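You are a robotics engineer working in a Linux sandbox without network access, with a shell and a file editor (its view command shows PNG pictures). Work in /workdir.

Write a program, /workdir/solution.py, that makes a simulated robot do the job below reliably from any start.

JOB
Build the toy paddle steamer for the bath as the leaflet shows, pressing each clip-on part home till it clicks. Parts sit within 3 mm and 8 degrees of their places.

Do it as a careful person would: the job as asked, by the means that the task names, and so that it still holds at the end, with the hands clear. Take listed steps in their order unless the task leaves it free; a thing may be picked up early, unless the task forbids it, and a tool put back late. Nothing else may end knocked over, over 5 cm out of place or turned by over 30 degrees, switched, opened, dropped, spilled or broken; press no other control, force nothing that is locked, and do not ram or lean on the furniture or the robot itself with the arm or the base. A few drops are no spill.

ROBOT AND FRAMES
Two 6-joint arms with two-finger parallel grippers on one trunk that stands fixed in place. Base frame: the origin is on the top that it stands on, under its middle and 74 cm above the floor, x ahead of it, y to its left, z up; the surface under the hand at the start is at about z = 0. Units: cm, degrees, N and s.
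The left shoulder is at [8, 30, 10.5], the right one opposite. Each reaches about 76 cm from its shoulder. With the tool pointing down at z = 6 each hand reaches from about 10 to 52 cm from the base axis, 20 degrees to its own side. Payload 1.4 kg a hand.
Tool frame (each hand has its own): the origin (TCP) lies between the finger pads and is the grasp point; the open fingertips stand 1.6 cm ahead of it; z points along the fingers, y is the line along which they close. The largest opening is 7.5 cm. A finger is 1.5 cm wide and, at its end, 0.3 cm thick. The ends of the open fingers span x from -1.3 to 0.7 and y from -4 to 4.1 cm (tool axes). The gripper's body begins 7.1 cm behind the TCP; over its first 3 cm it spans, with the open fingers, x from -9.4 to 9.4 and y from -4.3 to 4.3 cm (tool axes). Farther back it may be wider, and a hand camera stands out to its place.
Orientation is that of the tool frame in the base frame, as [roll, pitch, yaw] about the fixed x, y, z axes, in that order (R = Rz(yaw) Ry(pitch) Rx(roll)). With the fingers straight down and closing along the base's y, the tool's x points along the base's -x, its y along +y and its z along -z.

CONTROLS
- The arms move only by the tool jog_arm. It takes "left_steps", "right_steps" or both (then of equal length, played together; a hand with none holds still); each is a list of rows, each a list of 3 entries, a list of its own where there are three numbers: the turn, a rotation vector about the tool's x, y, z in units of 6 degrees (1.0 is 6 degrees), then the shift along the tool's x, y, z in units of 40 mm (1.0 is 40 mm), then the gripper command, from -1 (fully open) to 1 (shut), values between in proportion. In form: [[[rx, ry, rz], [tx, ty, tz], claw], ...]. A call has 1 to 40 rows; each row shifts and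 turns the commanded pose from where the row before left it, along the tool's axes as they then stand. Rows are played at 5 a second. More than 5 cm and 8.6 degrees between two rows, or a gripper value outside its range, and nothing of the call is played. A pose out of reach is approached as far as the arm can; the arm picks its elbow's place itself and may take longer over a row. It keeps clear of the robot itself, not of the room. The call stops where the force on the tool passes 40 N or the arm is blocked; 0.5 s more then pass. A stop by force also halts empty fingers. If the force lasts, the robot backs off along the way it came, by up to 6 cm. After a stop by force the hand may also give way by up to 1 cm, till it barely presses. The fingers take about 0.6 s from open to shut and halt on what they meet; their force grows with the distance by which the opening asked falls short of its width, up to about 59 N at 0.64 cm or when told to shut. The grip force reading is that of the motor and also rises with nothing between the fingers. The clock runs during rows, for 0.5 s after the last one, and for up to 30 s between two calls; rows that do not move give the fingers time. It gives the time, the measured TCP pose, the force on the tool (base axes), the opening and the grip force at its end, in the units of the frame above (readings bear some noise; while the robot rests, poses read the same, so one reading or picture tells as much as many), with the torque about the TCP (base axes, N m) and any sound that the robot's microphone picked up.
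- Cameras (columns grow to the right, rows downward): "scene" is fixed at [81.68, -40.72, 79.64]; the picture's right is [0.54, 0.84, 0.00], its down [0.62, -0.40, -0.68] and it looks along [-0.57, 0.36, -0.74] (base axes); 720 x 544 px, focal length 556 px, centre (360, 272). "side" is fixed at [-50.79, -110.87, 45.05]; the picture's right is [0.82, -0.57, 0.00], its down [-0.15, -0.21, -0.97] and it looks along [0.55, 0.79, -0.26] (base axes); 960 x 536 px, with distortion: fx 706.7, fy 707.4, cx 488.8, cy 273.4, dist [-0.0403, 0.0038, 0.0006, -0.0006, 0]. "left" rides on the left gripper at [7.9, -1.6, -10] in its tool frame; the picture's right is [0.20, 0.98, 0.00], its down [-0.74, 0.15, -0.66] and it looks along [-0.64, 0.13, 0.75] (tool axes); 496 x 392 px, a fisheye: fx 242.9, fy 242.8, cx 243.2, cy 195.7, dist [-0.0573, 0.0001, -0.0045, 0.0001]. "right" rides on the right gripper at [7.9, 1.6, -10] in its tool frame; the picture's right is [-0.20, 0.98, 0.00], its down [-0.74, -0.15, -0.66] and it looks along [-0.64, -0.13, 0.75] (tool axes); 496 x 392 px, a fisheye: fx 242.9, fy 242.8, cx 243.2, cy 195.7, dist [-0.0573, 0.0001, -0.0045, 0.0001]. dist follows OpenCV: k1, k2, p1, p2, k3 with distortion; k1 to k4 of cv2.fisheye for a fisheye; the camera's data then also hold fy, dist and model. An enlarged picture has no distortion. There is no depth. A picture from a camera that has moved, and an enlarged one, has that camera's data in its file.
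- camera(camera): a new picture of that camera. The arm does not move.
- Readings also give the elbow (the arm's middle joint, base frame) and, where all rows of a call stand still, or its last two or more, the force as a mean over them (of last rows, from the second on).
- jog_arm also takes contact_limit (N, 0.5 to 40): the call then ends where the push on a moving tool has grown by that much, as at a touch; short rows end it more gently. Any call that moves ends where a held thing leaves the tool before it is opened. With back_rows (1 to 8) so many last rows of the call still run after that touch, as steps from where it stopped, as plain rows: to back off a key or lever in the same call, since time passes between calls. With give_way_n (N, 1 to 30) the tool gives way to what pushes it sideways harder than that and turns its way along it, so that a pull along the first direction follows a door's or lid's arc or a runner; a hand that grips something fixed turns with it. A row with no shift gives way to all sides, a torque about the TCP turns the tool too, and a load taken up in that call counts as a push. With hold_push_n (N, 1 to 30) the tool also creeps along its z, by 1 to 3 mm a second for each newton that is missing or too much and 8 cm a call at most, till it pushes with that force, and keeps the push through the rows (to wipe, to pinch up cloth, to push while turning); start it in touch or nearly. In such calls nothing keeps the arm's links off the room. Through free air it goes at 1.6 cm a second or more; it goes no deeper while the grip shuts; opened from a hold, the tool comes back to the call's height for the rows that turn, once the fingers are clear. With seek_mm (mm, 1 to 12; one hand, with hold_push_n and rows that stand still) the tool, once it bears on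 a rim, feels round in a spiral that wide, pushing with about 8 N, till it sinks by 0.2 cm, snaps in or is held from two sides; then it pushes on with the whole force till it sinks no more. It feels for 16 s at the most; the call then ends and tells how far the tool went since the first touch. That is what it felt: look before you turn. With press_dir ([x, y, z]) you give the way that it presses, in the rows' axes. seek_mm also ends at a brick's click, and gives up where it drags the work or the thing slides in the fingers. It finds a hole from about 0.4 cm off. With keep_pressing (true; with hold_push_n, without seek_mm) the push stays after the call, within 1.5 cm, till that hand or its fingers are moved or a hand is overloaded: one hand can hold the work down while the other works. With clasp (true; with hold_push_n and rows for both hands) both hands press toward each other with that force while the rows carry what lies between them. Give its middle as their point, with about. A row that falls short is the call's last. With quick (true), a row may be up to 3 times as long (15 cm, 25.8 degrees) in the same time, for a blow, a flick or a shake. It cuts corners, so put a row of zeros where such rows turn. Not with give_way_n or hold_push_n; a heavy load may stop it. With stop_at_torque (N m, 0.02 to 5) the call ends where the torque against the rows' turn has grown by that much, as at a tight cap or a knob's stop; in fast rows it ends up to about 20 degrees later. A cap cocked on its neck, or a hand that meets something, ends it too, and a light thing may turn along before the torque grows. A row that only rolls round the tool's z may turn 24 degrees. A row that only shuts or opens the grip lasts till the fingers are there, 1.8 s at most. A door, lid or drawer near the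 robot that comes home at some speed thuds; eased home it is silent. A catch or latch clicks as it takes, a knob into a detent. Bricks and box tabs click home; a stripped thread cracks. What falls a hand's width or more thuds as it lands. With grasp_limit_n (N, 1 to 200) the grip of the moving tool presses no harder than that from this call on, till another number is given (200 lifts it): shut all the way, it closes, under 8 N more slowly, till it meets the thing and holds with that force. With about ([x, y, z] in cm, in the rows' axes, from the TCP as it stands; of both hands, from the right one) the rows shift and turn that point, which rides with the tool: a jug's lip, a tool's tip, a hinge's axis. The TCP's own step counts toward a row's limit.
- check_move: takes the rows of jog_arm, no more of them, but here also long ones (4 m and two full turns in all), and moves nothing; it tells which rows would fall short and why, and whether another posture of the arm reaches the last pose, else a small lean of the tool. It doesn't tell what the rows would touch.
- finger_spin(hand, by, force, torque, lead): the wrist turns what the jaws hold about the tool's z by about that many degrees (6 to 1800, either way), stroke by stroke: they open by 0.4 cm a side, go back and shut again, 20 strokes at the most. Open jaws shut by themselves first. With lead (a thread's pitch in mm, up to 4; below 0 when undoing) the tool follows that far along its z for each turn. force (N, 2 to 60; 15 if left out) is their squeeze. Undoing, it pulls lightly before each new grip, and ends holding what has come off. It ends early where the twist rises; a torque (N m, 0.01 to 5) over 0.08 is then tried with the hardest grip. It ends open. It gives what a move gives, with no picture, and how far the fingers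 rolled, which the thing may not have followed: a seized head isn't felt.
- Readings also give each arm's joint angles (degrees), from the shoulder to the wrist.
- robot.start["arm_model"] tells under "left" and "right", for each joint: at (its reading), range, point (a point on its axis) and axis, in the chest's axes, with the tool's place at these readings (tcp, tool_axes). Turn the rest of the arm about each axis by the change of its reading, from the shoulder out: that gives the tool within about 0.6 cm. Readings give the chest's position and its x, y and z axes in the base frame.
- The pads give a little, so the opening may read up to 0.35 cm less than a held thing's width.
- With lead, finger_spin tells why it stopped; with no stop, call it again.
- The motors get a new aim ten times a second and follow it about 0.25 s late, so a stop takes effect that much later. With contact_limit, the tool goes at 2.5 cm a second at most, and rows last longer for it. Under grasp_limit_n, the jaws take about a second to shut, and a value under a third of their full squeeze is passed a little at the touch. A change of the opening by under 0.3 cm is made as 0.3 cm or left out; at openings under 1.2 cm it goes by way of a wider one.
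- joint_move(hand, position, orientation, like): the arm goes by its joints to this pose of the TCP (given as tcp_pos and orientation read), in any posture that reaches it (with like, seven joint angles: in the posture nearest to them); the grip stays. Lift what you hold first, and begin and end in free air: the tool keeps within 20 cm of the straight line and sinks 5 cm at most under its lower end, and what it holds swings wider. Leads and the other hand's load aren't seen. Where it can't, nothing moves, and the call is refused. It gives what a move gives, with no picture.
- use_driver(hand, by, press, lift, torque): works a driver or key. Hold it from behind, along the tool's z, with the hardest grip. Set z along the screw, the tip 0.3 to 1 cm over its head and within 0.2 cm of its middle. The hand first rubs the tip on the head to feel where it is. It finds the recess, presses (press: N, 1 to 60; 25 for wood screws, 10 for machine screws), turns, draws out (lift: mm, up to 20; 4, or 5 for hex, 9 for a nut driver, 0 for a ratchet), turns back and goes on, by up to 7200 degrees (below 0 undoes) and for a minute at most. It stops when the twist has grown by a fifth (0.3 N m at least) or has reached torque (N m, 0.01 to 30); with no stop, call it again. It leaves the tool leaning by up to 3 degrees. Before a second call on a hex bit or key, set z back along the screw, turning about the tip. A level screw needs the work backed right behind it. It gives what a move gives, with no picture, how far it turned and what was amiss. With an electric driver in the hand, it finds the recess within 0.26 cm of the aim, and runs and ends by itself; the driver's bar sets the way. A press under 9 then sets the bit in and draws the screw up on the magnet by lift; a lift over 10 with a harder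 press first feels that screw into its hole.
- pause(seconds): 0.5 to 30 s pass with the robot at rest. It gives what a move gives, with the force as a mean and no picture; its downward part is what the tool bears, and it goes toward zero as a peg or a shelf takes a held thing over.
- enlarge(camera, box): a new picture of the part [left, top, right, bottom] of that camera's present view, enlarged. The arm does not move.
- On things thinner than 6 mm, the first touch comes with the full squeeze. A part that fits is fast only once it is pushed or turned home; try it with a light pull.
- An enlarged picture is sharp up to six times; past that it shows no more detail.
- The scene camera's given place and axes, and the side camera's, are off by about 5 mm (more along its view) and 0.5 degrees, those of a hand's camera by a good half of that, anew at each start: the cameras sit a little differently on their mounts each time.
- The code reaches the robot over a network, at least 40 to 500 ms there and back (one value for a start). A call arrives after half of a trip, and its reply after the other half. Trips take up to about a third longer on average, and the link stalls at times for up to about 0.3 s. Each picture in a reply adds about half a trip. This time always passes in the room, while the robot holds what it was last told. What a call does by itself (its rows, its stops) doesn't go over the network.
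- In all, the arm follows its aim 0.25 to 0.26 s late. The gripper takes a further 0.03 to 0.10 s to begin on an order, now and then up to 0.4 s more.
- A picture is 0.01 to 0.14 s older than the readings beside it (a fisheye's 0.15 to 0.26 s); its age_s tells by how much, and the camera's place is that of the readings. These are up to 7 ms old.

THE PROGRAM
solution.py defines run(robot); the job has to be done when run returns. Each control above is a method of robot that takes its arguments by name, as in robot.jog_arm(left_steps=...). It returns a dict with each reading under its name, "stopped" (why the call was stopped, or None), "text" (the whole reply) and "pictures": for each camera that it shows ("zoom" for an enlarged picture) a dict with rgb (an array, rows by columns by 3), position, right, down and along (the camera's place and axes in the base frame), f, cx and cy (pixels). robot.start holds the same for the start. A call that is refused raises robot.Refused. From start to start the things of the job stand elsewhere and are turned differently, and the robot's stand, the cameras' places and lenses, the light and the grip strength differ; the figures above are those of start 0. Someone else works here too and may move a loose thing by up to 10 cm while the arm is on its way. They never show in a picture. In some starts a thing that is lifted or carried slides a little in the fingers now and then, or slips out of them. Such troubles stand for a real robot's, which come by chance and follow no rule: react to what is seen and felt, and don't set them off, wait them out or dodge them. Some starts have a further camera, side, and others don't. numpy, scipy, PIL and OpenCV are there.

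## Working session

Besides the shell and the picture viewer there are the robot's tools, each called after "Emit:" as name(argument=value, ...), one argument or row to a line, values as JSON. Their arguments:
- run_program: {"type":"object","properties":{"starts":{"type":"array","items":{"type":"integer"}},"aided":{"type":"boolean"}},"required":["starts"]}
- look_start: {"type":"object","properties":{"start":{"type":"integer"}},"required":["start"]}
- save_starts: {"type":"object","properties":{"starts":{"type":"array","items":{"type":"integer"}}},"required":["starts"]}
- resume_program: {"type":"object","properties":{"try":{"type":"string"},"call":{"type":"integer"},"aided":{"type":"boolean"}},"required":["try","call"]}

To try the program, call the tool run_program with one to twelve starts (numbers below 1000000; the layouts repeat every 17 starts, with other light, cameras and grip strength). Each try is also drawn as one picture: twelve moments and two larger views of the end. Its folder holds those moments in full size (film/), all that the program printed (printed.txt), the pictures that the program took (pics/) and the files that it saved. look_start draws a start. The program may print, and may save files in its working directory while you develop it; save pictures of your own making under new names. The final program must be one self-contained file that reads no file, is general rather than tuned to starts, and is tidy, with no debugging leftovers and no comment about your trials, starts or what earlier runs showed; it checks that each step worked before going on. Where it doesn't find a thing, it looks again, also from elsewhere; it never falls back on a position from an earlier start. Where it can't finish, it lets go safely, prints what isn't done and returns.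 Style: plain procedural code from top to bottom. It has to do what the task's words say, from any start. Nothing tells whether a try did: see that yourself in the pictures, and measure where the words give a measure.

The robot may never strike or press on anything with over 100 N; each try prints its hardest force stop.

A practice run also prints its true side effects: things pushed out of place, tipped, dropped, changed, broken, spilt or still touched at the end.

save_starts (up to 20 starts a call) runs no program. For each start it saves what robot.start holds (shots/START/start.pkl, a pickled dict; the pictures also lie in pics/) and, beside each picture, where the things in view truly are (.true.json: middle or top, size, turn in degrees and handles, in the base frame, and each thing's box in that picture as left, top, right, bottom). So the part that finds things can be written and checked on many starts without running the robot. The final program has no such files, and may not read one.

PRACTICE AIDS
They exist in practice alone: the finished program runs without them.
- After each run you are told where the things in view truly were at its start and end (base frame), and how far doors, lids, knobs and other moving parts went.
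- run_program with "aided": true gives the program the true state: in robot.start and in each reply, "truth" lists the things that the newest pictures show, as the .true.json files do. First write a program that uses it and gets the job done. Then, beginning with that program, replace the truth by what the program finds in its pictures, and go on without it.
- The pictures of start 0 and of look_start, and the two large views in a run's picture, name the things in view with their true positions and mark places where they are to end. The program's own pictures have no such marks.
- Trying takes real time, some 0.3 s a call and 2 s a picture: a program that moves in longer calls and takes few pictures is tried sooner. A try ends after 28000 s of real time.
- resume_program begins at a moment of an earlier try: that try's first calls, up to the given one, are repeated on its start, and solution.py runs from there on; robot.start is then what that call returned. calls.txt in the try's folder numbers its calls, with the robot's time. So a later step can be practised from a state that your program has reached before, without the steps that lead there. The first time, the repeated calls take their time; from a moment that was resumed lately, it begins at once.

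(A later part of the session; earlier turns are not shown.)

```bash
cd /workdir && cat p/00_head.py p/25_parts.py p/40_arm.py
```

```text
"""Builds the toy paddle steamer with two arms, guided by models of its parts that are fitted to camera pictures.

Lengths are in cm and angles in degrees. A pose is a 4x4 matrix. The boat's frame has x toward the bow and z up.
"""
import os
import time
from functools import cache

for _name in ("OPENBLAS_NUM_THREADS", "OMP_NUM_THREADS"):
    os.environ.setdefault(_name, "1")

import cv2
import numpy as np
from scipy.spatial import ConvexHull
from scipy.spatial.transform import Rotation

cv2.setNumThreads(1)


# ---------------------------------------------------------------- poses

def rx(a):
    c, s = np.cos(np.radians(a)), np.sin(np.radians(a))
    return np.array([[1, 0, 0], [0, c, -s], [0, s, c]])


def ry(a):
    c, s = np.cos(np.radians(a)), np.sin(np.radians(a))
    return np.array([[c, 0, s], [0, 1, 0], [-s, 0, c]])


def rz(a):
    c, s = np.cos(np.radians(a)), np.sin(np.radians(a))
    return np.array([[c, -s, 0], [s, c, 0], [0, 0, 1]])


def pose(R=None, p=(0, 0, 0)):
    T = np.eye(4)
    if R is not None:
        T[:3, :3] = R
    T[:3, 3] = p
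    return T


def shift(x, y, z):
    return pose(None, (x, y, z))


def inv(T):
    return pose(T[:3, :3].T, -T[:3, :3].T @ T[:3, 3])


def apply(T, points):
    return np.asarray(points, float) @ T[:3, :3].T + T[:3, 3]


def rot(vector):
    return Rotation.from_rotvec(vector).as_matrix()


def rotvec(R):
    return Rotation.from_matrix(R).as_rotvec()


def angle(R):
    return np.degrees(np.arccos(np.clip((np.trace(R[:3, :3]) - 1) / 2, -1, 1)))


def norm(v):
    return np.linalg.norm(v, axis=-1)


def unit(v):
    return np.asarray(v, float) / np.maximum(norm(v), 1e-12)[..., None]


def turn_between(a, b):
    """The smallest rotation that takes direction a to direction b."""
    axis = np.cross(a, b)
    if norm(axis) < 1e-9:
        return np.eye(3) if np.dot(a, b) > 0 else rot(np.pi * unit(np.cross(a, [0.6, 0.7, 0.4])))
    return rot(unit(axis) * np.arctan2(norm(axis), np.dot(a, b)))


def nudge(T, d, pivot):
    """T turned by the rotation vector d[:3] about the point pivot, and shifted by d[3:]."""
    R = rot(d[:3])
    return pose(R, pivot - R @ pivot + d[3:]) @ T


def difference(T, T0, local):
    """The turn and the shift of the body's point local that lead from T0 to T."""
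    return np.r_[rotvec(T[:3, :3] @ T0[:3, :3].T), apply(T, local) - apply(T0, local)]


SHAPES = {name: mesh(solids) for name, solids in dict(
    hull=hull_shape(), deck=deck_shape(), motor=motor_shape(), ballast=ballast_shape(), shaft=shaft_shape(),
    mast=mast_shape(), lantern=lantern_shape(), barrel=barrel_shape(), knob=knob_shape(), cabin=cabin_shape(),
    guard=guard_shape(), wheelhouse=wheelhouse_shape(), funnel=funnel_shape(), ring=ring_shape(), roof=roof_shape(),
    basket=basket_shape(), flag=flag_shape(), board=board_shape()).items()}
FINGERS = {1: mesh(finger_shape()), -1: mesh(mirrored(*finger_shape())[3:])}
PALM = mesh([box(-9.6, 2.0, -4.4, 4.4, -9, -5.9, "hand")])
ROUND = ("mast", "lantern", "barrel", "funnel", "ring", "roof", "basket")
HERE = np.eye(4)
UP = np.array([0, 0, 1.0])
BOARD_TOP = 0.9

# The leaflet's steps in their order: the part, what takes it, its seat in the boat's frame,
# and how far above the seat it comes free.
LEAFLET = [dict(zip(("kind", "onto", "seat", "entry"), step)) for step in (
    ("motor", "hull", (-6.9, 0, 0.5), 0.62), ("ballast", "hull", (3.5, 0, 0.5), 0.62),
    ("shaft", "hull", (-0.5, 0, 3.05), 1.1),
    ("deck", "hull", (0, 0, 3.96), 1.84),
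    ("mast", "hull", (9.5, 0, 4.36), 1.19), ("lantern", "hull", (-10.9, 0, 4.36), 1.19),
    ("barrel", "deck", (6.98, 0, 4.36), 0.5), ("knob", "motor", (-6.9, 0, 4.6), 1.2),
    ("cabin", "deck", (0.4, 0, 4.36), 1.16),
    ("guard", "deck", (-0.5, 5.5, 4.36), 0.69), ("guard", "deck", (-0.5, -5.5, 4.36), 0.69),
    ("wheelhouse", "cabin", (3.5, 0, 7.34), 0.7),
    ("funnel", "cabin", (0.1, 0, 7.34), 1.02), ("funnel", "cabin", (-2.9, 0, 7.34), 1.02),
    ("ring", "guard", (-0.5, 5.5, 6.44), 0.9), ("ring", "guard", (-0.5, -5.5, 6.44), 0.9),
    ("roof", "wheelhouse", (3.5, 0, 9.72), 0.61),
    ("basket", "mast", (9.5, 0, 9.86), 3.69), ("flag", "mast", (9.5, 0, 12.35), 1.2))]


# ---------------------------------------------------------------- the arms

# A posture holds the angles of the base, shoulder and elbow and of the wrist's pitch, sway and roll.
SIDE = dict(left=1, right=-1)
LOWEST = np.array([-140, -80, -70, -87, -87, -117])
HIGHEST = np.array([140, 115, 82, 87, 87, 117])
LINKS = np.array([(0, 0, 0), (2, 0, 0), (0, 0, 26.4), (24.5, 0, 6), (7.4, 0, 0), (0, 0, 0)])
AXES = (2, 1, 1, 1, 2, 0)
TOOL = pose(ry(90), (16.63, 0, -4.4))
WIDEST = 7.5

# The errors of an arm's readings: joint offsets, the shoulder's pose, a part that passes as the arm moves on,
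# and the pose of the camera's mount about the fingertips. Turns are in radians.
OFFSETS, FOOT, PASSING, MOUNT = (slice(k, k + 6) for k in range(0, 24, 6))
DOUBT = np.r_[[0.04] * 6, [0.01] * 3, 2.5, 2.5, 0.2, [0.0035] * 3, [0.11] * 3, [0.006] * 3, [0.05] * 3]


def chain(q):
    """The frames of the six joints and of the tool, seen from the shoulder, for one posture or many."""
    q, T, frames = np.radians(q), HERE, []
    for j, axis in enumerate(AXES):
        a, b = (axis + 1) % 3, (axis + 2) % 3
        M = np.zeros(q.shape[:-1] + (4, 4)) + pose(None, LINKS[j])
        M[..., a, a] = M[..., b, b] = np.cos(q[..., j])
        M[..., b, a] = np.sin(q[..., j])
        M[..., a, b] = -M[..., b, a]
        T = T @ M
        frames.append(T)
    return np.stack(frames + [T @ TOOL], -3)


def solve(T):
    """The postures that put the tool at the poses T, seen from the shoulder; they pass a limit where none does."""
    R = T[..., :3, :3] @ TOOL[:3, :3].T
    x, y, z = np.moveaxis(T[..., :3, 3] - R @ TOOL[:3, 3], -1, 0)
    base = np.arctan2(y, x)
    c, s = np.cos(base)[..., None], np.sin(base)[..., None]
    ahead, aside = c * R[..., 0, :] + s * R[..., 1, :], c * R[..., 1, :] - s * R[..., 0, :]
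    pitch = np.arctan2(-R[..., 2, 0], ahead[..., 0])
    u, v = np.hypot(x, y) - LINKS[1, 0] - LINKS[4, 0] * np.cos(pitch), z + LINKS[4, 0] * np.sin(pitch)
    upper, lower, far = norm(LINKS[2]), norm(LINKS[3]), np.hypot(u, v)
    shoulder = np.arctan2(u, v) - np.arccos(np.clip((upper ** 2 + far ** 2 - lower ** 2) / (2 * upper * far), -1, 1))
    forearm = (np.arctan2(upper * np.cos(shoulder) - v, u - upper * np.sin(shoulder))
               + np.arctan2(LINKS[3, 2], LINKS[3, 0]))
    return np.degrees(np.stack([base, shoulder, forearm - shoulder, pitch - forearm,
                                np.arcsin(np.clip(aside[..., 0], -1, 1)),
                                np.arctan2(-aside[..., 2], aside[..., 1])], -1))


def own_side(arm, q):
    """A posture of the left arm, mirrored if the arm is the right one."""
    return q * np.array([SIDE[arm["hand"]], 1, 1, 1, SIDE[arm["hand"]], SIDE[arm["hand"]]], float)


def leeway(q):
    """How far the postures lie inside the joints' limits."""
    return np.minimum(q - LOWEST, HIGHEST - q).min(-1)


def slip(d):
    return pose(rot(d[:3]), d[3:])


def tool_reading(hand, reply):
    R = Rotation.from_euler("xyz", reply[hand + "_orientation"], degrees=True).as_matrix()
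    return pose(R, reply[hand + "_tcp_pos"])


def make_arm(world, robot, hand):
    lens = robot.start["pictures"][hand]
    arm = dict(world=world, robot=robot, hand=hand, shoulder=shift(6, 30 * SIDE[hand], 10.5), errors=np.zeros(24),
               doubt=np.diag(DOUBT ** 2), lens=lens, held=None, located=False, adrift=False, opening=WIDEST,
               camera=inv(tool_reading(hand, robot.start)) @ given_camera(lens))
    read(arm, robot.start)
    arm["aim"] = arm["q"]
    return arm


def read(arm, reply):
    """Takes in the readings of a reply."""
    hand = arm["hand"]
    q = solve(inv(arm["shoulder"]) @ tool_reading(hand, reply))
    keep = np.ones(24)
    keep[PASSING] = np.exp(-norm(q - arm.get("q", q)) / 10)
    arm["errors"] = arm["errors"] * keep
    arm["doubt"] = arm["doubt"] * np.outer(keep, keep) + np.diag((1 - keep ** 2) * DOUBT ** 2)
    arm.update(q=q, gap=reply[hand + "_finger_gap"], force=np.array(reply[hand + "_wrist_force"]), reply=reply,
               moved=True)
    for sound in ("snap", "pop"):
        arm["world"][sound] += sound in str(reply.get("heard"))


def frames_of(arm, q=None, errors=None):
    """Where the joints and the tool truly are, at the present posture or at others."""
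    errors = arm["errors"] if errors is None else errors
    frames = arm["shoulder"] @ slip(errors[FOOT]) @ chain((arm["q"] if q is None else q) + np.degrees(errors[OFFSETS]))
    frames[..., 6, :, :] = frames[..., 6, :, :] @ slip(errors[PASSING])
    return frames


def tool(arm, q=None):
    return frames_of(arm, q)[..., 6, :, :]


def mount(arm, errors=None):
    """The camera's pose in the tool's frame."""
    return slip((arm["errors"] if errors is None else errors)[MOUNT]) @ arm["camera"]


def posture(arm, T):
    """The joint readings at which the tool truly is at the poses T."""
    errors = arm["errors"]
    return (solve(inv(arm["shoulder"] @ slip(errors[FOOT])) @ T @ inv(slip(errors[PASSING])))
            - np.degrees(errors[OFFSETS]))


def jacobian(arm, point, q=None):
    """How a point that rides with the tool moves, in cm for each radian of each joint."""
    frames = frames_of(arm, q)[..., :6, :, :]
    axes = np.stack([frames[..., j, :3, axis] for j, axis in enumerate(AXES)], -2)
    return np.swapaxes(np.cross(axes, point[..., None, :] - frames[..., :3, 3]), -1, -2)


def between(a, b, cm, degrees):
    """Postures from just after a up to b, so close that the tool shifts and turns by no more than this."""
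    T = chain(np.linspace(a, b, 9))[:, 6]
    turn = np.degrees(norm(rotvec(np.swapaxes(T[:-1, :3, :3], 1, 2) @ T[1:, :3, :3])))
    count = int(np.ceil(8.2 * max(norm(np.diff(T[:, :3, 3], axis=0)).max() / cm, turn.max() / degrees, 0.01)))
    return np.linspace(a, b, count + 1)[1:]


def jog(arm, postures, opening=None, cm=4.0, degrees=8.0, rest=1, **options):
    """Leads the arm's command through the postures, then holds it for rest rows. Tells whether it got there."""
    arm["opening"] = arm["opening"] if opening is None else float(np.clip(opening, 0, WIDEST))
    path = [arm["aim"]]
    for q in postures:
        path.extend(between(path[-1], np.clip(q, LOWEST, HIGHEST), cm, degrees))
    path += [path[-1]] * rest
    T, claw = chain(np.array(path))[:, 6], 1 - 2 * arm["opening"] / WIDEST
    steps = [inv(a) @ b for a, b in zip(T, T[1:])]
    rows = [[(np.degrees(rotvec(D[:3, :3])) / 6).tolist(), (D[:3, 3] / 4).tolist(), claw] for D in steps]
    for k in range(0, len(rows), 40):
        read(arm, arm["robot"].jog_arm(**{arm["hand"] + "_steps": rows[k:k + 40]}, **options))
        if arm["reply"]["stopped"] or "out of reach" in arm["reply"]["text"]:
            arm.update(aim=arm["q"], adrift=True)
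            return False
    arm["aim"] = path[-1]
    return True


def steady(arm):
    """Sends the arm to the pose that it is meant to have, since a move that is cut short leaves its command unknown."""
    q = np.clip(arm["aim"], LOWEST + 1, HIGHEST - 1)
    T = arm["shoulder"] @ chain(q)[6]
    turn = Rotation.from_matrix(T[:3, :3]).as_euler("xyz", degrees=True)
    try:
        read(arm, arm["robot"].joint_move(hand=arm["hand"], position=T[:3, 3].tolist(), orientation=turn.tolist(),
                                          like=list(arm["reply"][arm["hand"] + "_joint angles"])))
    except arm["robot"].Refused:
        return
    arm.update(aim=arm["q"] if arm["reply"]["stopped"] else q, adrift=bool(arm["reply"]["stopped"]))
```

```bash
cd /workdir && cat p/45_room.py p/50_look.py
```

```text
# ---------------------------------------------------------------- keeping clear of things

CELL = 0.2
RINGS = np.array([0, 1, 2, 3, 5, 7, 10, 14, 19, 25, 32])
CORNER, CELLS = np.array([-30.0, -85.0]), (525, 850)


@cache
def skin(kind):
    """Points close together all over a shape."""
    shape, chance = SHAPES[kind], np.random.default_rng(0)
    faces = np.repeat(shape["F"], np.ceil(shape["area"] / 0.007).astype(int), 0)
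    points = (shape["V"][faces] * chance.dirichlet([1, 1, 1], len(faces))[:, :, None]).sum(1)
    return chance.permutation(np.vstack([points, shape["V"]]))


def cells(corner, shape, points):
    ij = np.clip(((points[..., :2] - corner) / CELL).astype(int), 0, np.array(shape[:2]) - 1)
    return ij[..., 0], ij[..., 1]


def pile(corner, heights, points):
    np.maximum.at(heights, cells(corner, heights.shape, points), points[:, 2].astype(np.float32))


def make_field(corner, heights):
    """For each cell of a height map, the greatest heights within rings of growing size."""
    layers = [heights]
    for k in range(1, RINGS[-1] + 1):
        heights = cv2.dilate(heights, cv2.getStructuringElement(cv2.MORPH_CROSS if k % 2 else cv2.MORPH_RECT, (3, 3)))
        if k in RINGS:
            layers.append(heights)
    return dict(corner=corner, layers=np.stack(layers, -1))


def clearance(field, centres, radii):
    """The least gap between each set of balls and the things of the field."""
    above = centres[..., 2:].astype(np.float32) - field["layers"][cells(field["corner"], field["layers"].shape, centres)]
    across = (np.r_[0, RINGS[:-1] + 0.5] * CELL).astype(np.float32)
    distance = np.sqrt((np.maximum(above, 0) ** 2 + across ** 2).min(-1)) + np.minimum(above[..., 0], 0)
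    return (np.minimum(distance, RINGS[-1] * CELL) - radii).min(-1)


def fixed_heights(world):
    """The height map of the table with the board, the leaflet's stand and the robot's own feet."""
    boat, xy = world["boat"], CORNER + CELL * (np.moveaxis(np.indices(CELLS), 0, -1) + 0.5)
    x, y = np.moveaxis((xy - boat[:2, 3]) @ boat[:2, :2], -1, 0)
    low, high = SHAPES["board"]["V"].min(0), SHAPES["board"]["V"].max(0)
    heights = np.where((x > low[0]) & (x < high[0]) & (y > low[1]) & (y < high[1]), BOARD_TOP, 0).astype(np.float32)
    pile(CORNER, heights, apply(boat, skin("board")))
    leaflet = (np.abs(x) < 24) & (y > 9.5)
    heights[leaflet] = np.minimum(1.7 * (y[leaflet] - 9), 34)
    left, right = (frames_of(arm)[0, :2, 3] for arm in world["arms"].values())
    across = unit(left - right)
    xy = (xy - (left + right) / 2) @ np.array([(across[1], -across[0]), across]).T + (6, 0)
    for side in SIDE.values():
        heights[(np.abs(xy - (6, 30 * side)) < (4.2, 10.2)).all(-1)] = 2
        heights[norm(xy - (6, 30 * side)) < 9] = 18
    heights[norm(xy) < 6.5] = 30
    heights[(np.abs(xy + (10, 0)) < (13, 3)).all(-1)] = 99
    return heights


def room(world, without=None, step=None):
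    """The field of all that stands on the table, but for one part; with a step, as it will be when that is due."""
    heights = world["ground"].copy()
    earlier = LEAFLET[:LEAFLET.index(step)] if step else []
    for kind, T in ([(s["kind"], seat_of(world, s)) for s in earlier]
                    + [(part["kind"], part["T"]) for part in world["parts"] if part is not without]):
        if T is not None:
            pile(CORNER, heights, apply(T, skin(kind)))
    return make_field(CORNER, heights)


def own_field(kind, T, floor):
    """The field of one part alone, on a floor of this height."""
    reach = SHAPES[kind]["radius"] + 7
    corner = apply(T, SHAPES[kind]["middle"])[:2] - reach
    heights = np.full((int(2 * reach / CELL),) * 2, floor, np.float32)
    pile(corner, heights, apply(T, skin(kind)))
    return make_field(corner, heights)


def hand_balls():
    """Balls that fill the hand, fingertips first: x, y, z, radius and the share of the opening that they move by."""
    balls = []
    for below in (0.12, 0.45, 0.85, 1.35, 2.0, 2.8, 3.7, 4.8, 6.0, 7.2):
        z = FINGER[0, 0] - below
        back, front, inner, outer = (np.interp(-z, -FINGER[:, 0], column) for column in FINGER[:, 1:].T)
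        r = (outer - inner) / 2
        for x in np.linspace(back + r, front - r, int(np.clip((front - back) / (4 * r) + 1.5, 4, 5))):
            balls += [(x, side * (inner + r), z, r, side / 2) for side in (1, -1)]
    balls += [(-8.9, side * 1.3, -6.6, 1.2, side / 2) for side in (1, -1)]
    balls += [(x, y, -7.7, 1.8, 0) for x in (-8.3, -5.5, -2.7, 0.1) for y in (-3, -1, 1, 3)]
    balls += [(-4.4, 0, z, 3.6, 0) for z in (-11, -14.5)]
    balls += [(x, y, z, r, 0) for x, z, r in ((8.8, -11.2, 2.1), (5.5, -12.5, 1.2), (2, -12.5, 1.2)) for y in (-1.5, 1.5)]
    return np.array(balls)


HAND = hand_balls()


def hand_clearance(field, T, opening, balls=HAND):
    """The clearance of the hand at each of the poses T."""
    local = balls[:, :3] + np.multiply.outer(np.multiply.outer(opening, balls[:, 4]), [0, 1, 0])
    return clearance(field, local @ np.swapaxes(T[:, :3, :3], 1, 2) + T[:, None, :3, 3], balls[:, 3])


def arm_clearance(field, frames):
    """The clearance of the forearm and wrist from the field, and of the hand from its own upper arm."""
    shoulder, elbow, wrist, hand = (frames[:, j, None, :3, 3] for j in (1, 2, 3, 4))
    balls = np.concatenate([elbow + np.linspace(0, 1, 5)[:, None] * (wrist - elbow), hand], 1)
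    T = frames[:, 6]
    ends = np.array([(9, 0, -11), (0, 0, 0), (-8, 0, -7)]) @ np.swapaxes(T[:, :3, :3], 1, 2) + T[:, None, :3, 3]
    share = np.clip(((ends - shoulder) * (elbow - shoulder)).sum(-1, keepdims=True) / norm(LINKS[2]) ** 2, 0, 1)
    return np.minimum(clearance(field, balls, 4.8), norm(ends - shoulder - share * (elbow - shoulder)).min(1) - 7)


def clearance_at(arm, field, q, opening):
    """The clearance of the arm and of what it holds, at each of the postures q."""
    frames = frames_of(arm, q)
    T = frames[:, 6]
    gap = np.minimum(hand_clearance(field, T, opening), arm_clearance(field, frames))
    if arm["held"]:
        kind = arm["held"]["kind"]
        points = apply(arm["held"]["grip"], skin(kind)[:int(80 * SHAPES[kind]["radius"])])
        gap = np.minimum(gap, clearance(field, points @ np.swapaxes(T[:, :3, :3], 1, 2) + T[:, None, :3, 3], 0.1))
    return gap


def raised(arm, q, height):
    """A posture near q with the tool higher by about this much; the tool leans outward where it has to."""
    for lean in (0, 1, 2, 3):
        T = shift(0, 0, height) @ tool(arm, q)
        T[:3, :3] = rot(-np.radians(lean * height) * frames_of(arm, q)[1, :3, 1]) @ T[:3, :3]
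        if leeway(posture(arm, T)) > 0:
            return posture(arm, T)
    return q - [0, 1.3 * height, 0, 0, 0, 0]


def clear_way(field, arm, goal, opening, high):
    """The first of some ever higher ways to a posture that keeps clear of everything, else the roomiest."""
    start, width = arm["aim"], arm["gap"] if arm["held"] else max(arm["gap"], opening or 0)
    ends = chain(np.array([start, goal]))[:, 6, :3, 3]
    room_at_ends = clearance_at(arm, field, np.array([start, goal]), width)
    ways = [[goal]] + [[raised(arm, start, a), raised(arm, goal, b), goal] for a, b in
                       ((2, 2), (5, 2), (2, 5), (5, 5), (10, 5), (5, 10), (10, 10), (16, 16))]
    ways += [[raised(arm, start, h), np.r_[start[0], bent, 0, start[5]], np.r_[goal[0], bent, 0, goal[5]],
              raised(arm, goal, h), goal] for bent in ((-15, 15, 45), (0, -10, 45)) for h in (5, 12)]
    tried = []
    for way in ways[8:] if high else ways:
        q = np.vstack([between(a, b, 0.8, 3) for a, b in zip([start] + way, way)])
        away = norm(chain(q)[:, 6, None, :3, 3] - ends)
        needed = np.minimum(1.2 if arm["located"] else 1.5, (room_at_ends - 0.3 + 0.25 * away).min(1))
        tried.append(((clearance_at(arm, field, q, width) - needed).min(), way))
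        if tried[-1][0] >= -0.01:
            break
    note("travel", arm["hand"], goal, len(tried), "short %.2f" % max(t[0] for t in tried))  #DEV
    return max(tried, key=lambda t: t[0])[1]


def travel(world, arm, goal, opening=None):
    """Takes the arm to a posture, by a high way if a low one is barred. Tells whether it got there."""
    for high in (False, True) if leeway(goal) > -1 else ():
        if arm["adrift"]:
            steady(arm)
        if jog(arm, clear_way(room(world, arm["held"]), arm, goal, opening, high), opening):
            return True
        note("TRAVEL CUT SHORT", arm["q"], goal)  #DEV
        jog(arm, [raised(arm, arm["aim"], 3)])
    return False


# ---------------------------------------------------------------- looking, and learning where the hands truly are

PICTURE_AGE = 0.3


def jaws(arm):
    """The shapes and poses of the two fingers, the palm and what the hand holds."""
    T = tool(arm)
    held = [(SHAPES[arm["held"]["kind"]], T @ arm["held"]["grip"])] if arm["held"] else []
    return [(finger, T @ shift(0, side * arm["gap"] / 2, 0)) for side, finger in FINGERS.items()] + [(PALM, T)] + held


def bodies(world, without=None):
    """The shapes and poses of the parts whose places are known."""
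    return [(SHAPES[part["kind"]], part["T"]) for part in world["parts"] if part["T"] is not None and part is not without]


def hiding(world, arm, landmarks):
    """All that may hide the landmarks."""
    return jaws(arm) + [body for body in bodies(world) if not any(body[1] is T for _, T in landmarks)]


def camera(arm):
    return tool(arm) @ mount(arm)


def hand_view(arm, point, radius):
    """An enlarged picture of the hand's camera that shows radius cm round the point."""
    lens, X = arm["lens"], apply(inv(camera(arm)), point)
    size, off = np.array(lens["rgb"].shape[1::-1]), np.arctan2(norm(X[:2]), X[2])
    half = np.clip(lens["f"] * np.arctan(radius / norm(X)), 41, size.min() / 2 - 10)
    middle = [lens["cx"], lens["cy"]] + lens["f"] * off * (1 + lens["dist"][0] * off ** 2) * unit(X[:2])
    middle = np.clip(middle, half + 1, size - half - 1)
    time.sleep(PICTURE_AGE * arm.pop("moved", False))
    reply = arm["robot"].enlarge(camera=arm["hand"], box=[int(v) for v in np.r_[middle - half, middle + half]])
    DEV["rgb"] = reply["pictures"]["zoom"]["rgb"]  #DEV
    return make_view(reply["pictures"]["zoom"], camera(arm))


def find_mount(arm):
    """Finds the camera's place on the hand from the outlines of the open fingers. Tells whether they showed well."""
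    view, T = hand_view(arm, apply(tool(arm), [-1, 0, -1]), 8), tool(arm)
    pieces, palm = [(finger, inv(T) @ M) for finger, M in jaws(arm)[:2]], jaws(arm)[2:]
    best = max((fit([view], pieces, T @ shift(*start), spread(0.001, 0.4), reach, palm, np.zeros(3), T, rounds=4)
                for start in ((0, 0, 0), (0.25, 0, -0.3), (-0.25, 0, 0.3)) for reach in (0.4, 0.15)),
               key=lambda result: result["support"])
    note("mount", arm["hand"], best["support"], (inv(T) @ best["T"])[:3, 3])  #DEV
    show("mount", view, [(f, best["T"] @ M) for f, M in pieces])  #DEV
    if best["support"] > 0.45:
        arm["errors"][MOUNT][3:] -= (inv(T) @ best["T"])[:3, 3]
    return best["support"] > 0.45


def camera_shift(arm, errors, reference, local):
    """How the camera that these errors give lies off a reference pose, and how that changes with each error."""
    def off(e):
        return difference(frames_of(arm, errors=e)[6] @ mount(arm, e), reference, local)

    here = off(errors)
    return here, np.array([off(errors + 1e-5 * step) - here for step in np.eye(24)]).T / 1e-5


def locate(world, arm, view, landmarks, point, start=HERE):
    """Corrects the arm's errors and the view's pose by fitting landmarks near the point. Tells whether they fitted."""
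    before, local = arm["errors"], apply(inv(view["T"]), point)
    floor = np.linalg.inv(spread(0.04, 0.015))
    H = camera_shift(arm, before, view["T"], local)[1]
    expected = H @ arm["doubt"] @ H.T + floor
    prior, reach = np.linalg.inv(expected), min(2 * np.sqrt(np.trace(expected[3:, 3:])), 1.2)
    others, result = hiding(world, arm, landmarks), dict(support=-1)
    keep("locate", view, others, marks=[([k for k in SHAPES if SHAPES[k] is s][0], T) for s, T in landmarks], point=point, prior=prior, reach=reach) if DEV.get("keep_locate") else 0  #DEV
    for wide in (reach, 0.5 * reach, 2 * reach):
        if result["support"] < 0.68:
            T = fit([view], landmarks, start, prior, wide, others, point, HERE, 400, 2 + (wide > 0.4))["T"]
            result = max(result, fit([view], landmarks, T, prior, 0.1, others, point, HERE, 700, 1),
                         key=lambda r: r["support"])
    d = difference(result["T"], HERE, point)
    note("locate", arm["hand"], "reach %.2f support %.2f n %d" % (reach, result["support"], result["points"]),  #DEV
         np.degrees(d[:3]), d[3:], "chi %.1f" % (d @ prior @ d))  #DEV
    show("locate", view, [(s, result["T"] @ T) for s, T in landmarks], others)  #DEV
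    if result["support"] < 0.48 or result["points"] < 60 or d @ prior @ d > 80:
        return False
    view["T"] = inv(result["T"]) @ view["T"]
    for _ in range(3):
        off, H = camera_shift(arm, arm["errors"], view["T"], local)
        expected = H @ arm["doubt"] @ H.T + floor
        gain = arm["doubt"] @ H.T @ np.linalg.inv(expected)
        arm["errors"] = before + gain @ (H @ (arm["errors"] - before) - off)
    learnt = expected - np.linalg.inv(np.linalg.inv(expected) + result["data"])
    arm["doubt"] = arm["doubt"] - gain @ learnt @ gain.T
    return True


def at_height(view, uv, z):
    """The points at this height that the pixels show."""
    ray = rays(view, uv) @ view["T"][:3, :3].T
    return view["T"][:3, 3] + ray * (z - view["T"][2, 3]) / np.minimum(ray[..., 2:], -1e-3)


def gaze(arm, point, distance, lean, sway=0, roll=0, aside=0):
    """The posture at which the camera looks at the point from this far, or by some degrees past the fingers."""
    outward = np.degrees(np.arctan2(*(point - arm["shoulder"][:3, 3])[1::-1]))
    R = rz(outward) @ ry(90 - lean) @ rz(sway) @ rx(roll) @ TOOL[:3, :3]
    return posture(arm, pose(R, point - R @ apply(mount(arm), rx(aside) @ [0, 0, distance])))


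def all_pixels(view):
    return np.moveaxis(np.indices(view["size"][::-1])[::-1], 0, -1)


def shown(view, kind, T, others):
    """The share of a part that is in the picture and not hidden by the others."""
    X = apply(inv(view["T"]) @ T, skin(kind)[:100])
    return (in_picture(view, pixels(view, X)) & (cast(view, others, pixels(view, X))[0] > X[:, 2])).mean()


def spot_hull(arm):
    """Looks for the hull from where the hand is. Gives the view and the hull's pose in it, if it is found."""
    view = hand_view(arm, apply(camera(arm), [0, 0, 30]), 40)
    X = at_height(view, all_pixels(view), 3)
    blue = likeness(view["image"], "blue") * (np.abs(X[..., :2] - (40, 0)) < (22, 45)).all(-1)
    point = X[np.unravel_index(cv2.GaussianBlur(blue, (0, 0), 20).argmax(), blue.shape)]
    view = hand_view(arm, point, 22)
    result = search(view, "hull", point, 9, lambda R: R[:, 2, 2] > 0.94, jaws(arm), depth=4)
    note("hull", result["score"], result["support"])  #DEV
    show("hull", view, [(SHAPES["hull"], result["T"])], jaws(arm))  #DEV
    return view, result["T"] if result["support"] > 0.62 and shown(view, "hull", result["T"], jaws(arm)) > 0.75 else None


def boat_marks(world, without=None):
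    """The boat as far as it is built, but for the paddle shaft, which may have turned."""
    return [(SHAPES[part["kind"]], part["T"]) for part in world["parts"]
            if part["seated"] and part is not without and part["kind"] != "shaft"]


def landmarks_of(world):
    """The board and the boat."""
    return boat_marks(world) + [(SHAPES["board"], world["boat"])]


def calibrate(world, arm):
    """Finds the hull, and learns the arm's errors by looking at it in several postures. Tells whether that worked."""
    mounted, first = False, not world["parts"]
    for base, pitch, roll in ((35, 65, 0), (50, 65, 0), (22, 70, 0), (35, 75, 35), (45, 55, -30), (60, 75, 0), (10, 75, 0)):
        jog(arm, [own_side(arm, [-base, -20, 5, pitch, 0, roll])], WIDEST)
        mounted = mounted or find_mount(arm)
        view, T = spot_hull(arm)
        if T is not None:
            if first:
                world["boat"] = pose(turn_between(T[:3, 2], UP) @ T[:3, :3], np.r_[T[:2, 3], BOARD_TOP])
                world["parts"] = [dict(kind="hull", T=world["boat"].copy(), seated=True)]
                world["ground"] = fixed_heights(world)
            if locate(world, arm, view, landmarks_of(world), world["boat"][:3, 3], T @ inv(world["boat"])):
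                break
    else:
        return False
    middle, good = apply(world["boat"], [0, 0, 2]), 0
    for distance, lean, sway, roll in ((29, 18, 0, 0), (28, 18, 20, 60), (28, 20, -20, -60), (26, 30, 0, 0),
                                       (26, 20, -20, 25), (26, 20, 20, -25)):
        q = gaze(arm, middle, distance, lean, sway, roll)
        if leeway(q) > 0 and good < 4:
            travel(world, arm, q)
            good += locate(world, arm, hand_view(arm, middle, 18), landmarks_of(world), middle)
            arm["located"] = good >= 2
    note("errors", np.degrees(arm["errors"][:9]), arm["errors"][9:12], np.degrees(arm["errors"][18:21]), arm["errors"][21:])  #DEV
    return arm["located"]
```

```bash
cd /workdir && cat p/55_survey.py
```

```text
# ---------------------------------------------------------------- finding the loose parts

# The colour by which each part is noticed, and the least area of it in cm2; large parts come first.
MARKS = dict(deck=("tan", 40), shaft=("red", 6), cabin=("white", 12), guard=("yellow", 3), motor=("green", 3),
             funnel=("red", 2), roof=("red", 3), wheelhouse=("teal", 2.5), ring=("orange", 1.2), knob=("yellow", 1),
             flag=("purple", 0.8), barrel=("brown", 0.8), lantern=("black", 1), basket=("black", 1.5),
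             mast=("white", 1.5), ballast=("steel", 2))
CHART_SCALE = 5
CHART = np.moveaxis(np.mgrid[-54:54:1 / CHART_SCALE, -41:19:1 / CHART_SCALE, 0.6:1][..., 0], 0, -1)
FAINT, GOOD, SURE = 0.33, 0.5, 0.6


def likely(kind, thorough=False):
    """A test of which turns a resting part may have."""
    def test(R):
        up = R[:, 2]
        if kind == "shaft":
            return np.abs(up[:, 1]) < 0.4
        if thorough or kind in ROUND:
            return np.ones(len(R), bool)
        lying = dict(guard=[1], knob=[1], flag=[1], wheelhouse=[0, 1], ballast=[0]).get(kind, [])
        return (up[:, 2] > 0.85) | (np.abs(up[:, lying]) > 0.85).any(1)
    return test


@cache
def sides(kind):
    """The planes of a part's convex hull, and their distances from its middle."""
    planes = ConvexHull(SHAPES[kind]["V"]).equations
    return planes[:, :3], -planes[:, 3] - planes[:, :3] @ SHAPES[kind]["middle"]


def middle_of(kind, T):
    return apply(T, SHAPES[kind]["middle"])


def floors(world, point, reach):
    """Height maps of what a part may rest on: without the board's pegs and rails, and with them and the boat."""
    built = world["ground"].copy()
    for part in world["parts"]:
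        if part["seated"] and norm((middle_of(part["kind"], part["T"]) - point)[:2]) < SHAPES[part["kind"]]["radius"] + reach:
            pile(CORNER, built, apply(part["T"], skin(part["kind"])))
    return (cv2.morphologyEx(world["ground"], cv2.MORPH_OPEN, np.ones((9, 9), np.uint8)),
            cv2.erode(built, np.ones((3, 3), np.uint8)))


def sinking(ground, points, sight):
    """How far the points have to go along the line of sight to rest on the ground."""
    depth = 0.0
    for _ in range(4):
        moved = points + depth * sight
        gap = (moved[:, 2] - ground[cells(CORNER, CELLS, moved)]).min()
        depth += np.clip(gap / -min(sight[2], -0.3), -1.5, 1.5)
    return depth if abs(gap) < 0.1 else np.inf


def rested(world, view, kind, free, others):
    """The fit of a part that rests on what is under it, flat or leaning, if the picture allows it; else nothing."""
    middle, (normals, distances) = middle_of(kind, free["T"]), sides(kind)
    sight = unit(middle - view["T"][:3, 3])
    normals = normals @ free["T"][:3, :3].T
    flat = turn_between(normals[np.argmin(distances + 99 * (normals[:, 2] > -0.98))], -UP)
    grounds = floors(world, middle, SHAPES[kind]["radius"] + 2)
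    for R, tilt in [(flat, 0.1)] * int(angle(flat) < 12) + [(np.eye(3), 3)]:
        T = nudge(free["T"], np.r_[rotvec(R), 0, 0, 0], middle)
        points = apply(T, np.vstack([SHAPES[kind]["V"], skin(kind)[:1500]]))
        depth = min((sinking(ground, points, sight) for ground in grounds), key=abs)
        if abs(depth) < 5:
            result = fit([view], [(SHAPES[kind], HERE)], shift(*depth * sight) @ T,
                         spread((tilt, tilt, 8), (0.3, 0.3, 0.004)), 0.2, others)
            note("   rested", kind, tilt, "%.2f free %.2f" % (result["support"], free["support"]), "depth %.2f%%" % (100 * (middle_of(kind, result["T"]) - middle) @ sight / norm(middle - view["T"][:3, 3])))  #DEV
            if result["support"] > free["support"] - 0.1:
                return result
    return None


def outline(view, shape, T):
    """The convex outline of a body in the picture."""
    X = apply(inv(view["T"]) @ T, shape["V"])
    return cv2.convexHull(np.clip(pixels(view, X), -3000, 3000).astype(np.int32)) if X[:, 2].max() > 1 else None


def chart(world, arm, view):
    """The view laid flat on the table, and which of its pixels differ from the top and belong to nothing known."""
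    free, places = np.ones(view["size"][::-1], np.uint8), apply(world["boat"], CHART)
    for shape, T in bodies(world) + jaws(arm):
        corners = outline(view, shape, T)
        if corners is not None:
            cv2.fillConvexPoly(free, corners, 0)
    board = edge_points(view, [(SHAPES["board"], world["boat"])], (), 3000)["uv"].astype(int)
    rim = np.zeros_like(free)
    rim[board[:, 1], board[:, 0]] = 1
    free = cv2.erode(free, np.ones((5, 5), np.uint8)) * (1 - cv2.dilate(rim, np.ones((3, 3), np.uint8)))
    uv = project(view, places)
    inside = in_picture(view, uv) & (norm(places - view["T"][:3, 3]) < 2.3 * view["T"][2, 3])
    low = cv2.dilate(world["ground"], np.ones((7, 7), np.uint8))[cells(CORNER, CELLS, places)] < 1.9
    flat = sample(view["image"], uv)
    top = cv2.medianBlur(np.clip(flat * (0.5, 1, 1) + (0, 128, 128), 0, 255).astype(np.uint8), 61)
    top = (top.astype(np.float32) - np.float32([0, 128, 128])) * np.float32([2, 1, 1])
    apart = rise(norm(flat - top) / (top[..., 0] + 30), 0.16, 0.04)
    return flat, apart, (sample(free, uv) > 0) & inside & low


def overlap(world, kind, T):
    """The greatest share of a part at this pose that would lie within another one that is solid."""
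    shares = [0]
    for part in world["parts"]:
        if part["T"] is not None and part["kind"] not in ("hull", "deck"):
            normals, distances = sides(part["kind"])
            points = apply(inv(part["T"]) @ T, skin(kind)[:200]) - SHAPES[part["kind"]]["middle"]
            shares.append((points @ normals.T < distances - 0.1).all(1).mean())
    return max(shares)


def identify(world, arm, kinds, point, reach, thorough=False):
    """Takes a closer look at a point. Gives the score, kind and pose of the part that fits best there."""
    view = hand_view(arm, point, max(SHAPES[kind]["radius"] for kind in kinds) * 1.15 + reach + 0.5)
    others, found = jaws(arm) + bodies(world), [(0, kinds[0], None)]
    for kind in kinds:
        result = search(view, kind, point, reach + 0.35 * SHAPES[kind]["radius"], likely(kind, thorough), others, 1.5)
        if result["points"] > 50 and result["score"] > 0.3:
            resting = rested(world, view, kind, result, others)
            score = result["score"] * (resting["support"] / result["support"] if resting else 0.8)
            T = (resting or result)["T"]
            score *= min(shown(view, kind, T, others) / 0.7, 1) * (1 - min(overlap(world, kind, T), 0.5))
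            found.append((score, kind, T))
    score, kind, T = max(found, key=lambda f: f[0])  #DEV
    note("identify", point, [(k, "%.2f" % s) for s, k, _ in found[1:]])  #DEV
    if score > FAINT: show("%s_%.2f" % (kind, score), view, [(SHAPES[kind], T)], others)  #DEV
    return max(found, key=lambda f: f[0])


def loose_parts(world):
    return [part for part in world["parts"] if part["T"] is not None and not part["seated"]]


def missing(world, kind=None):
    return [part for part in world["parts"]
            if part["T"] is None and "grip" not in part and kind in (None, part["kind"])]


def blurred(image, cm):
    small = cv2.resize(image.astype(np.float32), None, fx=0.5, fy=0.5, interpolation=cv2.INTER_AREA)
    return cv2.resize(cv2.GaussianBlur(small, (0, 0), cm * CHART_SCALE / 2), image.shape[::-1])


def scan(world, arm, thorough=False):
    """Looks for the missing parts in all that the hand's camera sees from where it is. Doubtful finds become leads."""
    view, places = hand_view(arm, apply(camera(arm), [0, -4, 30]), 60), apply(world["boat"], CHART)
    locate(world, arm, view, landmarks_of(world), at_height(view, view["size"] * (0.5, 0.3), 1))
    tried = {colour: np.zeros(CHART.shape[:2], bool) for colour, _ in MARKS.values()}
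    flat, apart, free = chart(world, arm, view)
    for kind, (colour, least) in MARKS.items():
        radius = SHAPES[kind]["radius"]
        for _ in range(3):
            wanted = {part["kind"] for part in missing(world) if thorough or part["kind"] != "mast"}
            if kind not in wanted:
                break
            like = likeness(flat, colour)
            share = blurred(like * (free & ~tried[colour]) * (1 if kind == "deck" else apart), 0.55 * radius)
            if colour in HUES and kind != "deck":
                share -= np.maximum(blurred(like * free, 1.5 * radius) - 0.15, 0)
            point = places[np.unravel_index(share.argmax(), share.shape)]
            if share.max() * 2 * np.pi * (0.55 * radius) ** 2 < 0.6 * least:
                break
            kinds = sorted(k for k in wanted if MARKS[k][0] == colour and SHAPES[k]["radius"] <= radius + 0.7)
            points = [point] + [at_height(view, project(view, point), BOARD_TOP + radius)] * (kind == "mast")
            note("candidate", kind, "share %.2f" % share.max())  #DEV
            score, found, T = max((identify(world, arm, kinds, p, 0.8 + 0.15 * radius, thorough) for p in points),
                                  key=lambda f: f[0])
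            if score > SURE:
                missing(world, found)[0]["T"] = T
                flat, apart, free = chart(world, arm, view)
            else:
                tried[colour] |= norm(places - point) < min(radius, 2.0)
                if score > FAINT:
                    world["leads"].append((score, found, middle_of(found, T)))


# Postures of the left arm for looking over the table; the right arm's are their mirror images.
LOOKOUTS = np.array([(-45, 8, -8, 80, 0, 0), (-5, 8, -8, 80, 0, 0), (25, -5, 5, 82, 0, 0), (-15, -25, 25, 84, 0, 0),
                     (-65, -25, 25, 84, 0, 0)])
MORE_LOOKOUTS = np.array([(-30, 15, -10, 70, 0, 70), (0, 15, -10, 70, 0, 70), (10, 15, -10, 70, 0, -70),
                          (-25, 15, -10, 70, 0, -70), (-55, 0, 5, 75, 0, -70), (-75, -10, 15, 84, 0, 0),
                          (40, -25, 25, 84, 0, 0)])
PARK = np.array([85, -10, 5, 82, 0, 0])


def make_way(world, arm):
    """Parks the other arm."""
    for other in world["arms"].values():
        if other is not arm and np.abs(other["aim"] - own_side(other, PARK)).max() > 5:
            travel(world, other, own_side(other, PARK))


def survey(world, arm, lookouts, thorough=False):
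    """Looks for the missing parts from one lookout after another."""
    for q in lookouts:
        if missing(world):
            make_way(world, arm)
            travel(world, arm, own_side(arm, q), 0)
            scan(world, arm, thorough)


def view_from_above(world, point, size, choice=0, facing=None):
    """Takes a hand to where its camera has a clear view of a thing of this size at the point. Gives that arm.

    Each higher choice is a view from another side. With facing, the camera is to lie in that direction.
    """
    field, options = room(world), []
    turns = [(lean, sway, roll) for lean in range(5, 56, 10) for sway in (-25, 0, 25) for roll in range(-100, 101, 50)]
    for arm in world["arms"].values():
        q = np.array([gaze(arm, point, far + size, *turn, 20) for turn in turns for far in (20, 25, 30)])
        q = q[(leeway(q) > 3) & (tool(arm, q)[:, 2, 3] > 10)]
        for each in q[clearance_at(arm, field, q, 0) > 1.5] if len(q) else ():
            to_eye = (tool(arm, each) @ mount(arm))[:3, 3] - point
            line = point + np.linspace(size + 0.5, 14, 15)[:, None] * unit(to_eye)
            slant = 3 * abs(unit(to_eye)[2] - 0.8) if facing is None else 8 * norm(unit(to_eye) - facing)
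            options.append([0.1 * norm(to_eye) + slant + 2 * max(1.5 - clearance(field, line, 0), 0), unit(to_eye), arm, each])
        lookout = LOOKOUTS[2 * (point[1] * SIDE[arm["hand"]] > 30)]
        options.append([20 + norm(point - arm["shoulder"][:3, 3]), UP, arm, own_side(arm, lookout)])
    for _ in range(choice):
        taken = min(options, key=lambda option: option[0])[1]
        for option in options:
            option[0] += 3 * np.exp(-(norm(option[1] - taken) / 0.5) ** 2)
    _, _, arm, q = min(options, key=lambda option: option[0])
    make_way(world, arm)
    travel(world, arm, q, 0)
    locate(world, arm, hand_view(arm, point, 40), landmarks_of(world), point)
    return arm


def follow_leads(world):
    """Takes a close look at each doubtful find, the likeliest first."""
    leads, world["leads"], seen = sorted(world["leads"], key=lambda lead: -lead[0]), [], []
    for score, kind, point in leads:
        known = [middle_of(part["kind"], part["T"]) for part in world["parts"] if part["T"] is not None]
        near = [p for k, p in seen if k == kind]
        if missing(world, kind) and len(near) < 4 and norm(np.array(known + near) - point).min() > 1.5:
            note("lead", kind, score, point)  #DEV
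            seen.append((kind, point))
            kinds = sorted({part["kind"] for part in missing(world) if MARKS[part["kind"]][0] == MARKS[kind][0]
                            and abs(SHAPES[part["kind"]]["radius"] - SHAPES[kind]["radius"]) < 1.5})
            for choice in range(2):
                arm = view_from_above(world, point, SHAPES[kind]["radius"], choice)
                score, found, T = identify(world, arm, kinds, point, 1.2, True)
                if score > GOOD + 0.05 * (choice == 0):
                    missing(world, found)[0]["T"] = T
                if not FAINT < score <= GOOD + 0.05:
                    break


def sightings(world, arm, kind, point):
    """Places round the point, on the boat as well, that show the colour or the shape of a lost part."""
    view, colour, radius = hand_view(arm, point, 16), MARKS[kind][0], SHAPES[kind]["radius"]
    like, found = likeness(view["image"], colour), []
    for shape, T in jaws(arm) + [body for body in bodies(world) if COLOURS.index(colour) in body[0]["C"]]:
        corners = outline(view, shape, T)
        if corners is not None:
            cv2.fillConvexPoly(like, corners, 0)
    like[world["ground"][cells(CORNER, CELLS, at_height(view, all_pixels(view), 1))] > 3] = 0
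    size = min(radius, 2.5) * view["f"] / norm(point - view["T"][:3, 3])
    heat = cv2.GaussianBlur(like, (0, 0), 0.45 * size) - cv2.GaussianBlur(like, (0, 0), 1.4 * size)
    if colour in ("white", "steel"):
        found = [project(view, middle_of(kind, T)) for T in guesses(view, kind, point, 11, likely(kind, True), 3)]
    while heat.max() > 0.04 and len(found) < 3 + 2 * (colour not in HUES):
        found.append(np.unravel_index(heat.argmax(), heat.shape)[::-1])
        cv2.circle(heat, [int(v) for v in found[-1]], int(1.5 * size), 0, -1)
    ground, places = floors(world, point, 20)[1], []
    for uv in found:
        line = at_height(view, uv, np.arange(14, -0.1, -0.25)[:, None])
        over = line[:, 2] - ground[cells(CORNER, CELLS, line)]
        places += [line[np.argmax(over < height)] for height in (1.1, radius)[:1 + (kind == "mast")]]
    return places


def set_up(robot, world):
    """Learns where the hands, the boat and the parts are. Tells whether the hands and the boat are known."""
    world.update(robot=robot, arms={hand: make_arm(world, robot, hand) for hand in SIDE}, parts=[], boat=None, leads=[],
                 snap=0, pop=0)
    left, right = world["arms"].values()
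    jog(right, [np.array([0, 0, 5, 70, 0, 0]), own_side(right, PARK)])
    jog(left, [np.array([0, 0, 5, 70, 0, 0])])
    if not calibrate(world, left):
        return False
    world["parts"] += [dict(kind=step["kind"], T=None, seated=False, fast=False, failed=0, moves=0, last=None)
                       for step in LEAFLET]
    survey(world, left, LOOKOUTS)
    make_way(world, right)
    if not calibrate(world, right):
        return False
    world["ground"] = fixed_heights(world)
    world["leads"].append((SURE, "mast", apply(world["boat"], MAST_PEG + SHAPES["mast"]["middle"])))
    survey(world, right, LOOKOUTS)
    follow_leads(world)
    for arm in (right, left):
        survey(world, arm, MORE_LOOKOUTS, True)
        follow_leads(world)
    return True
```

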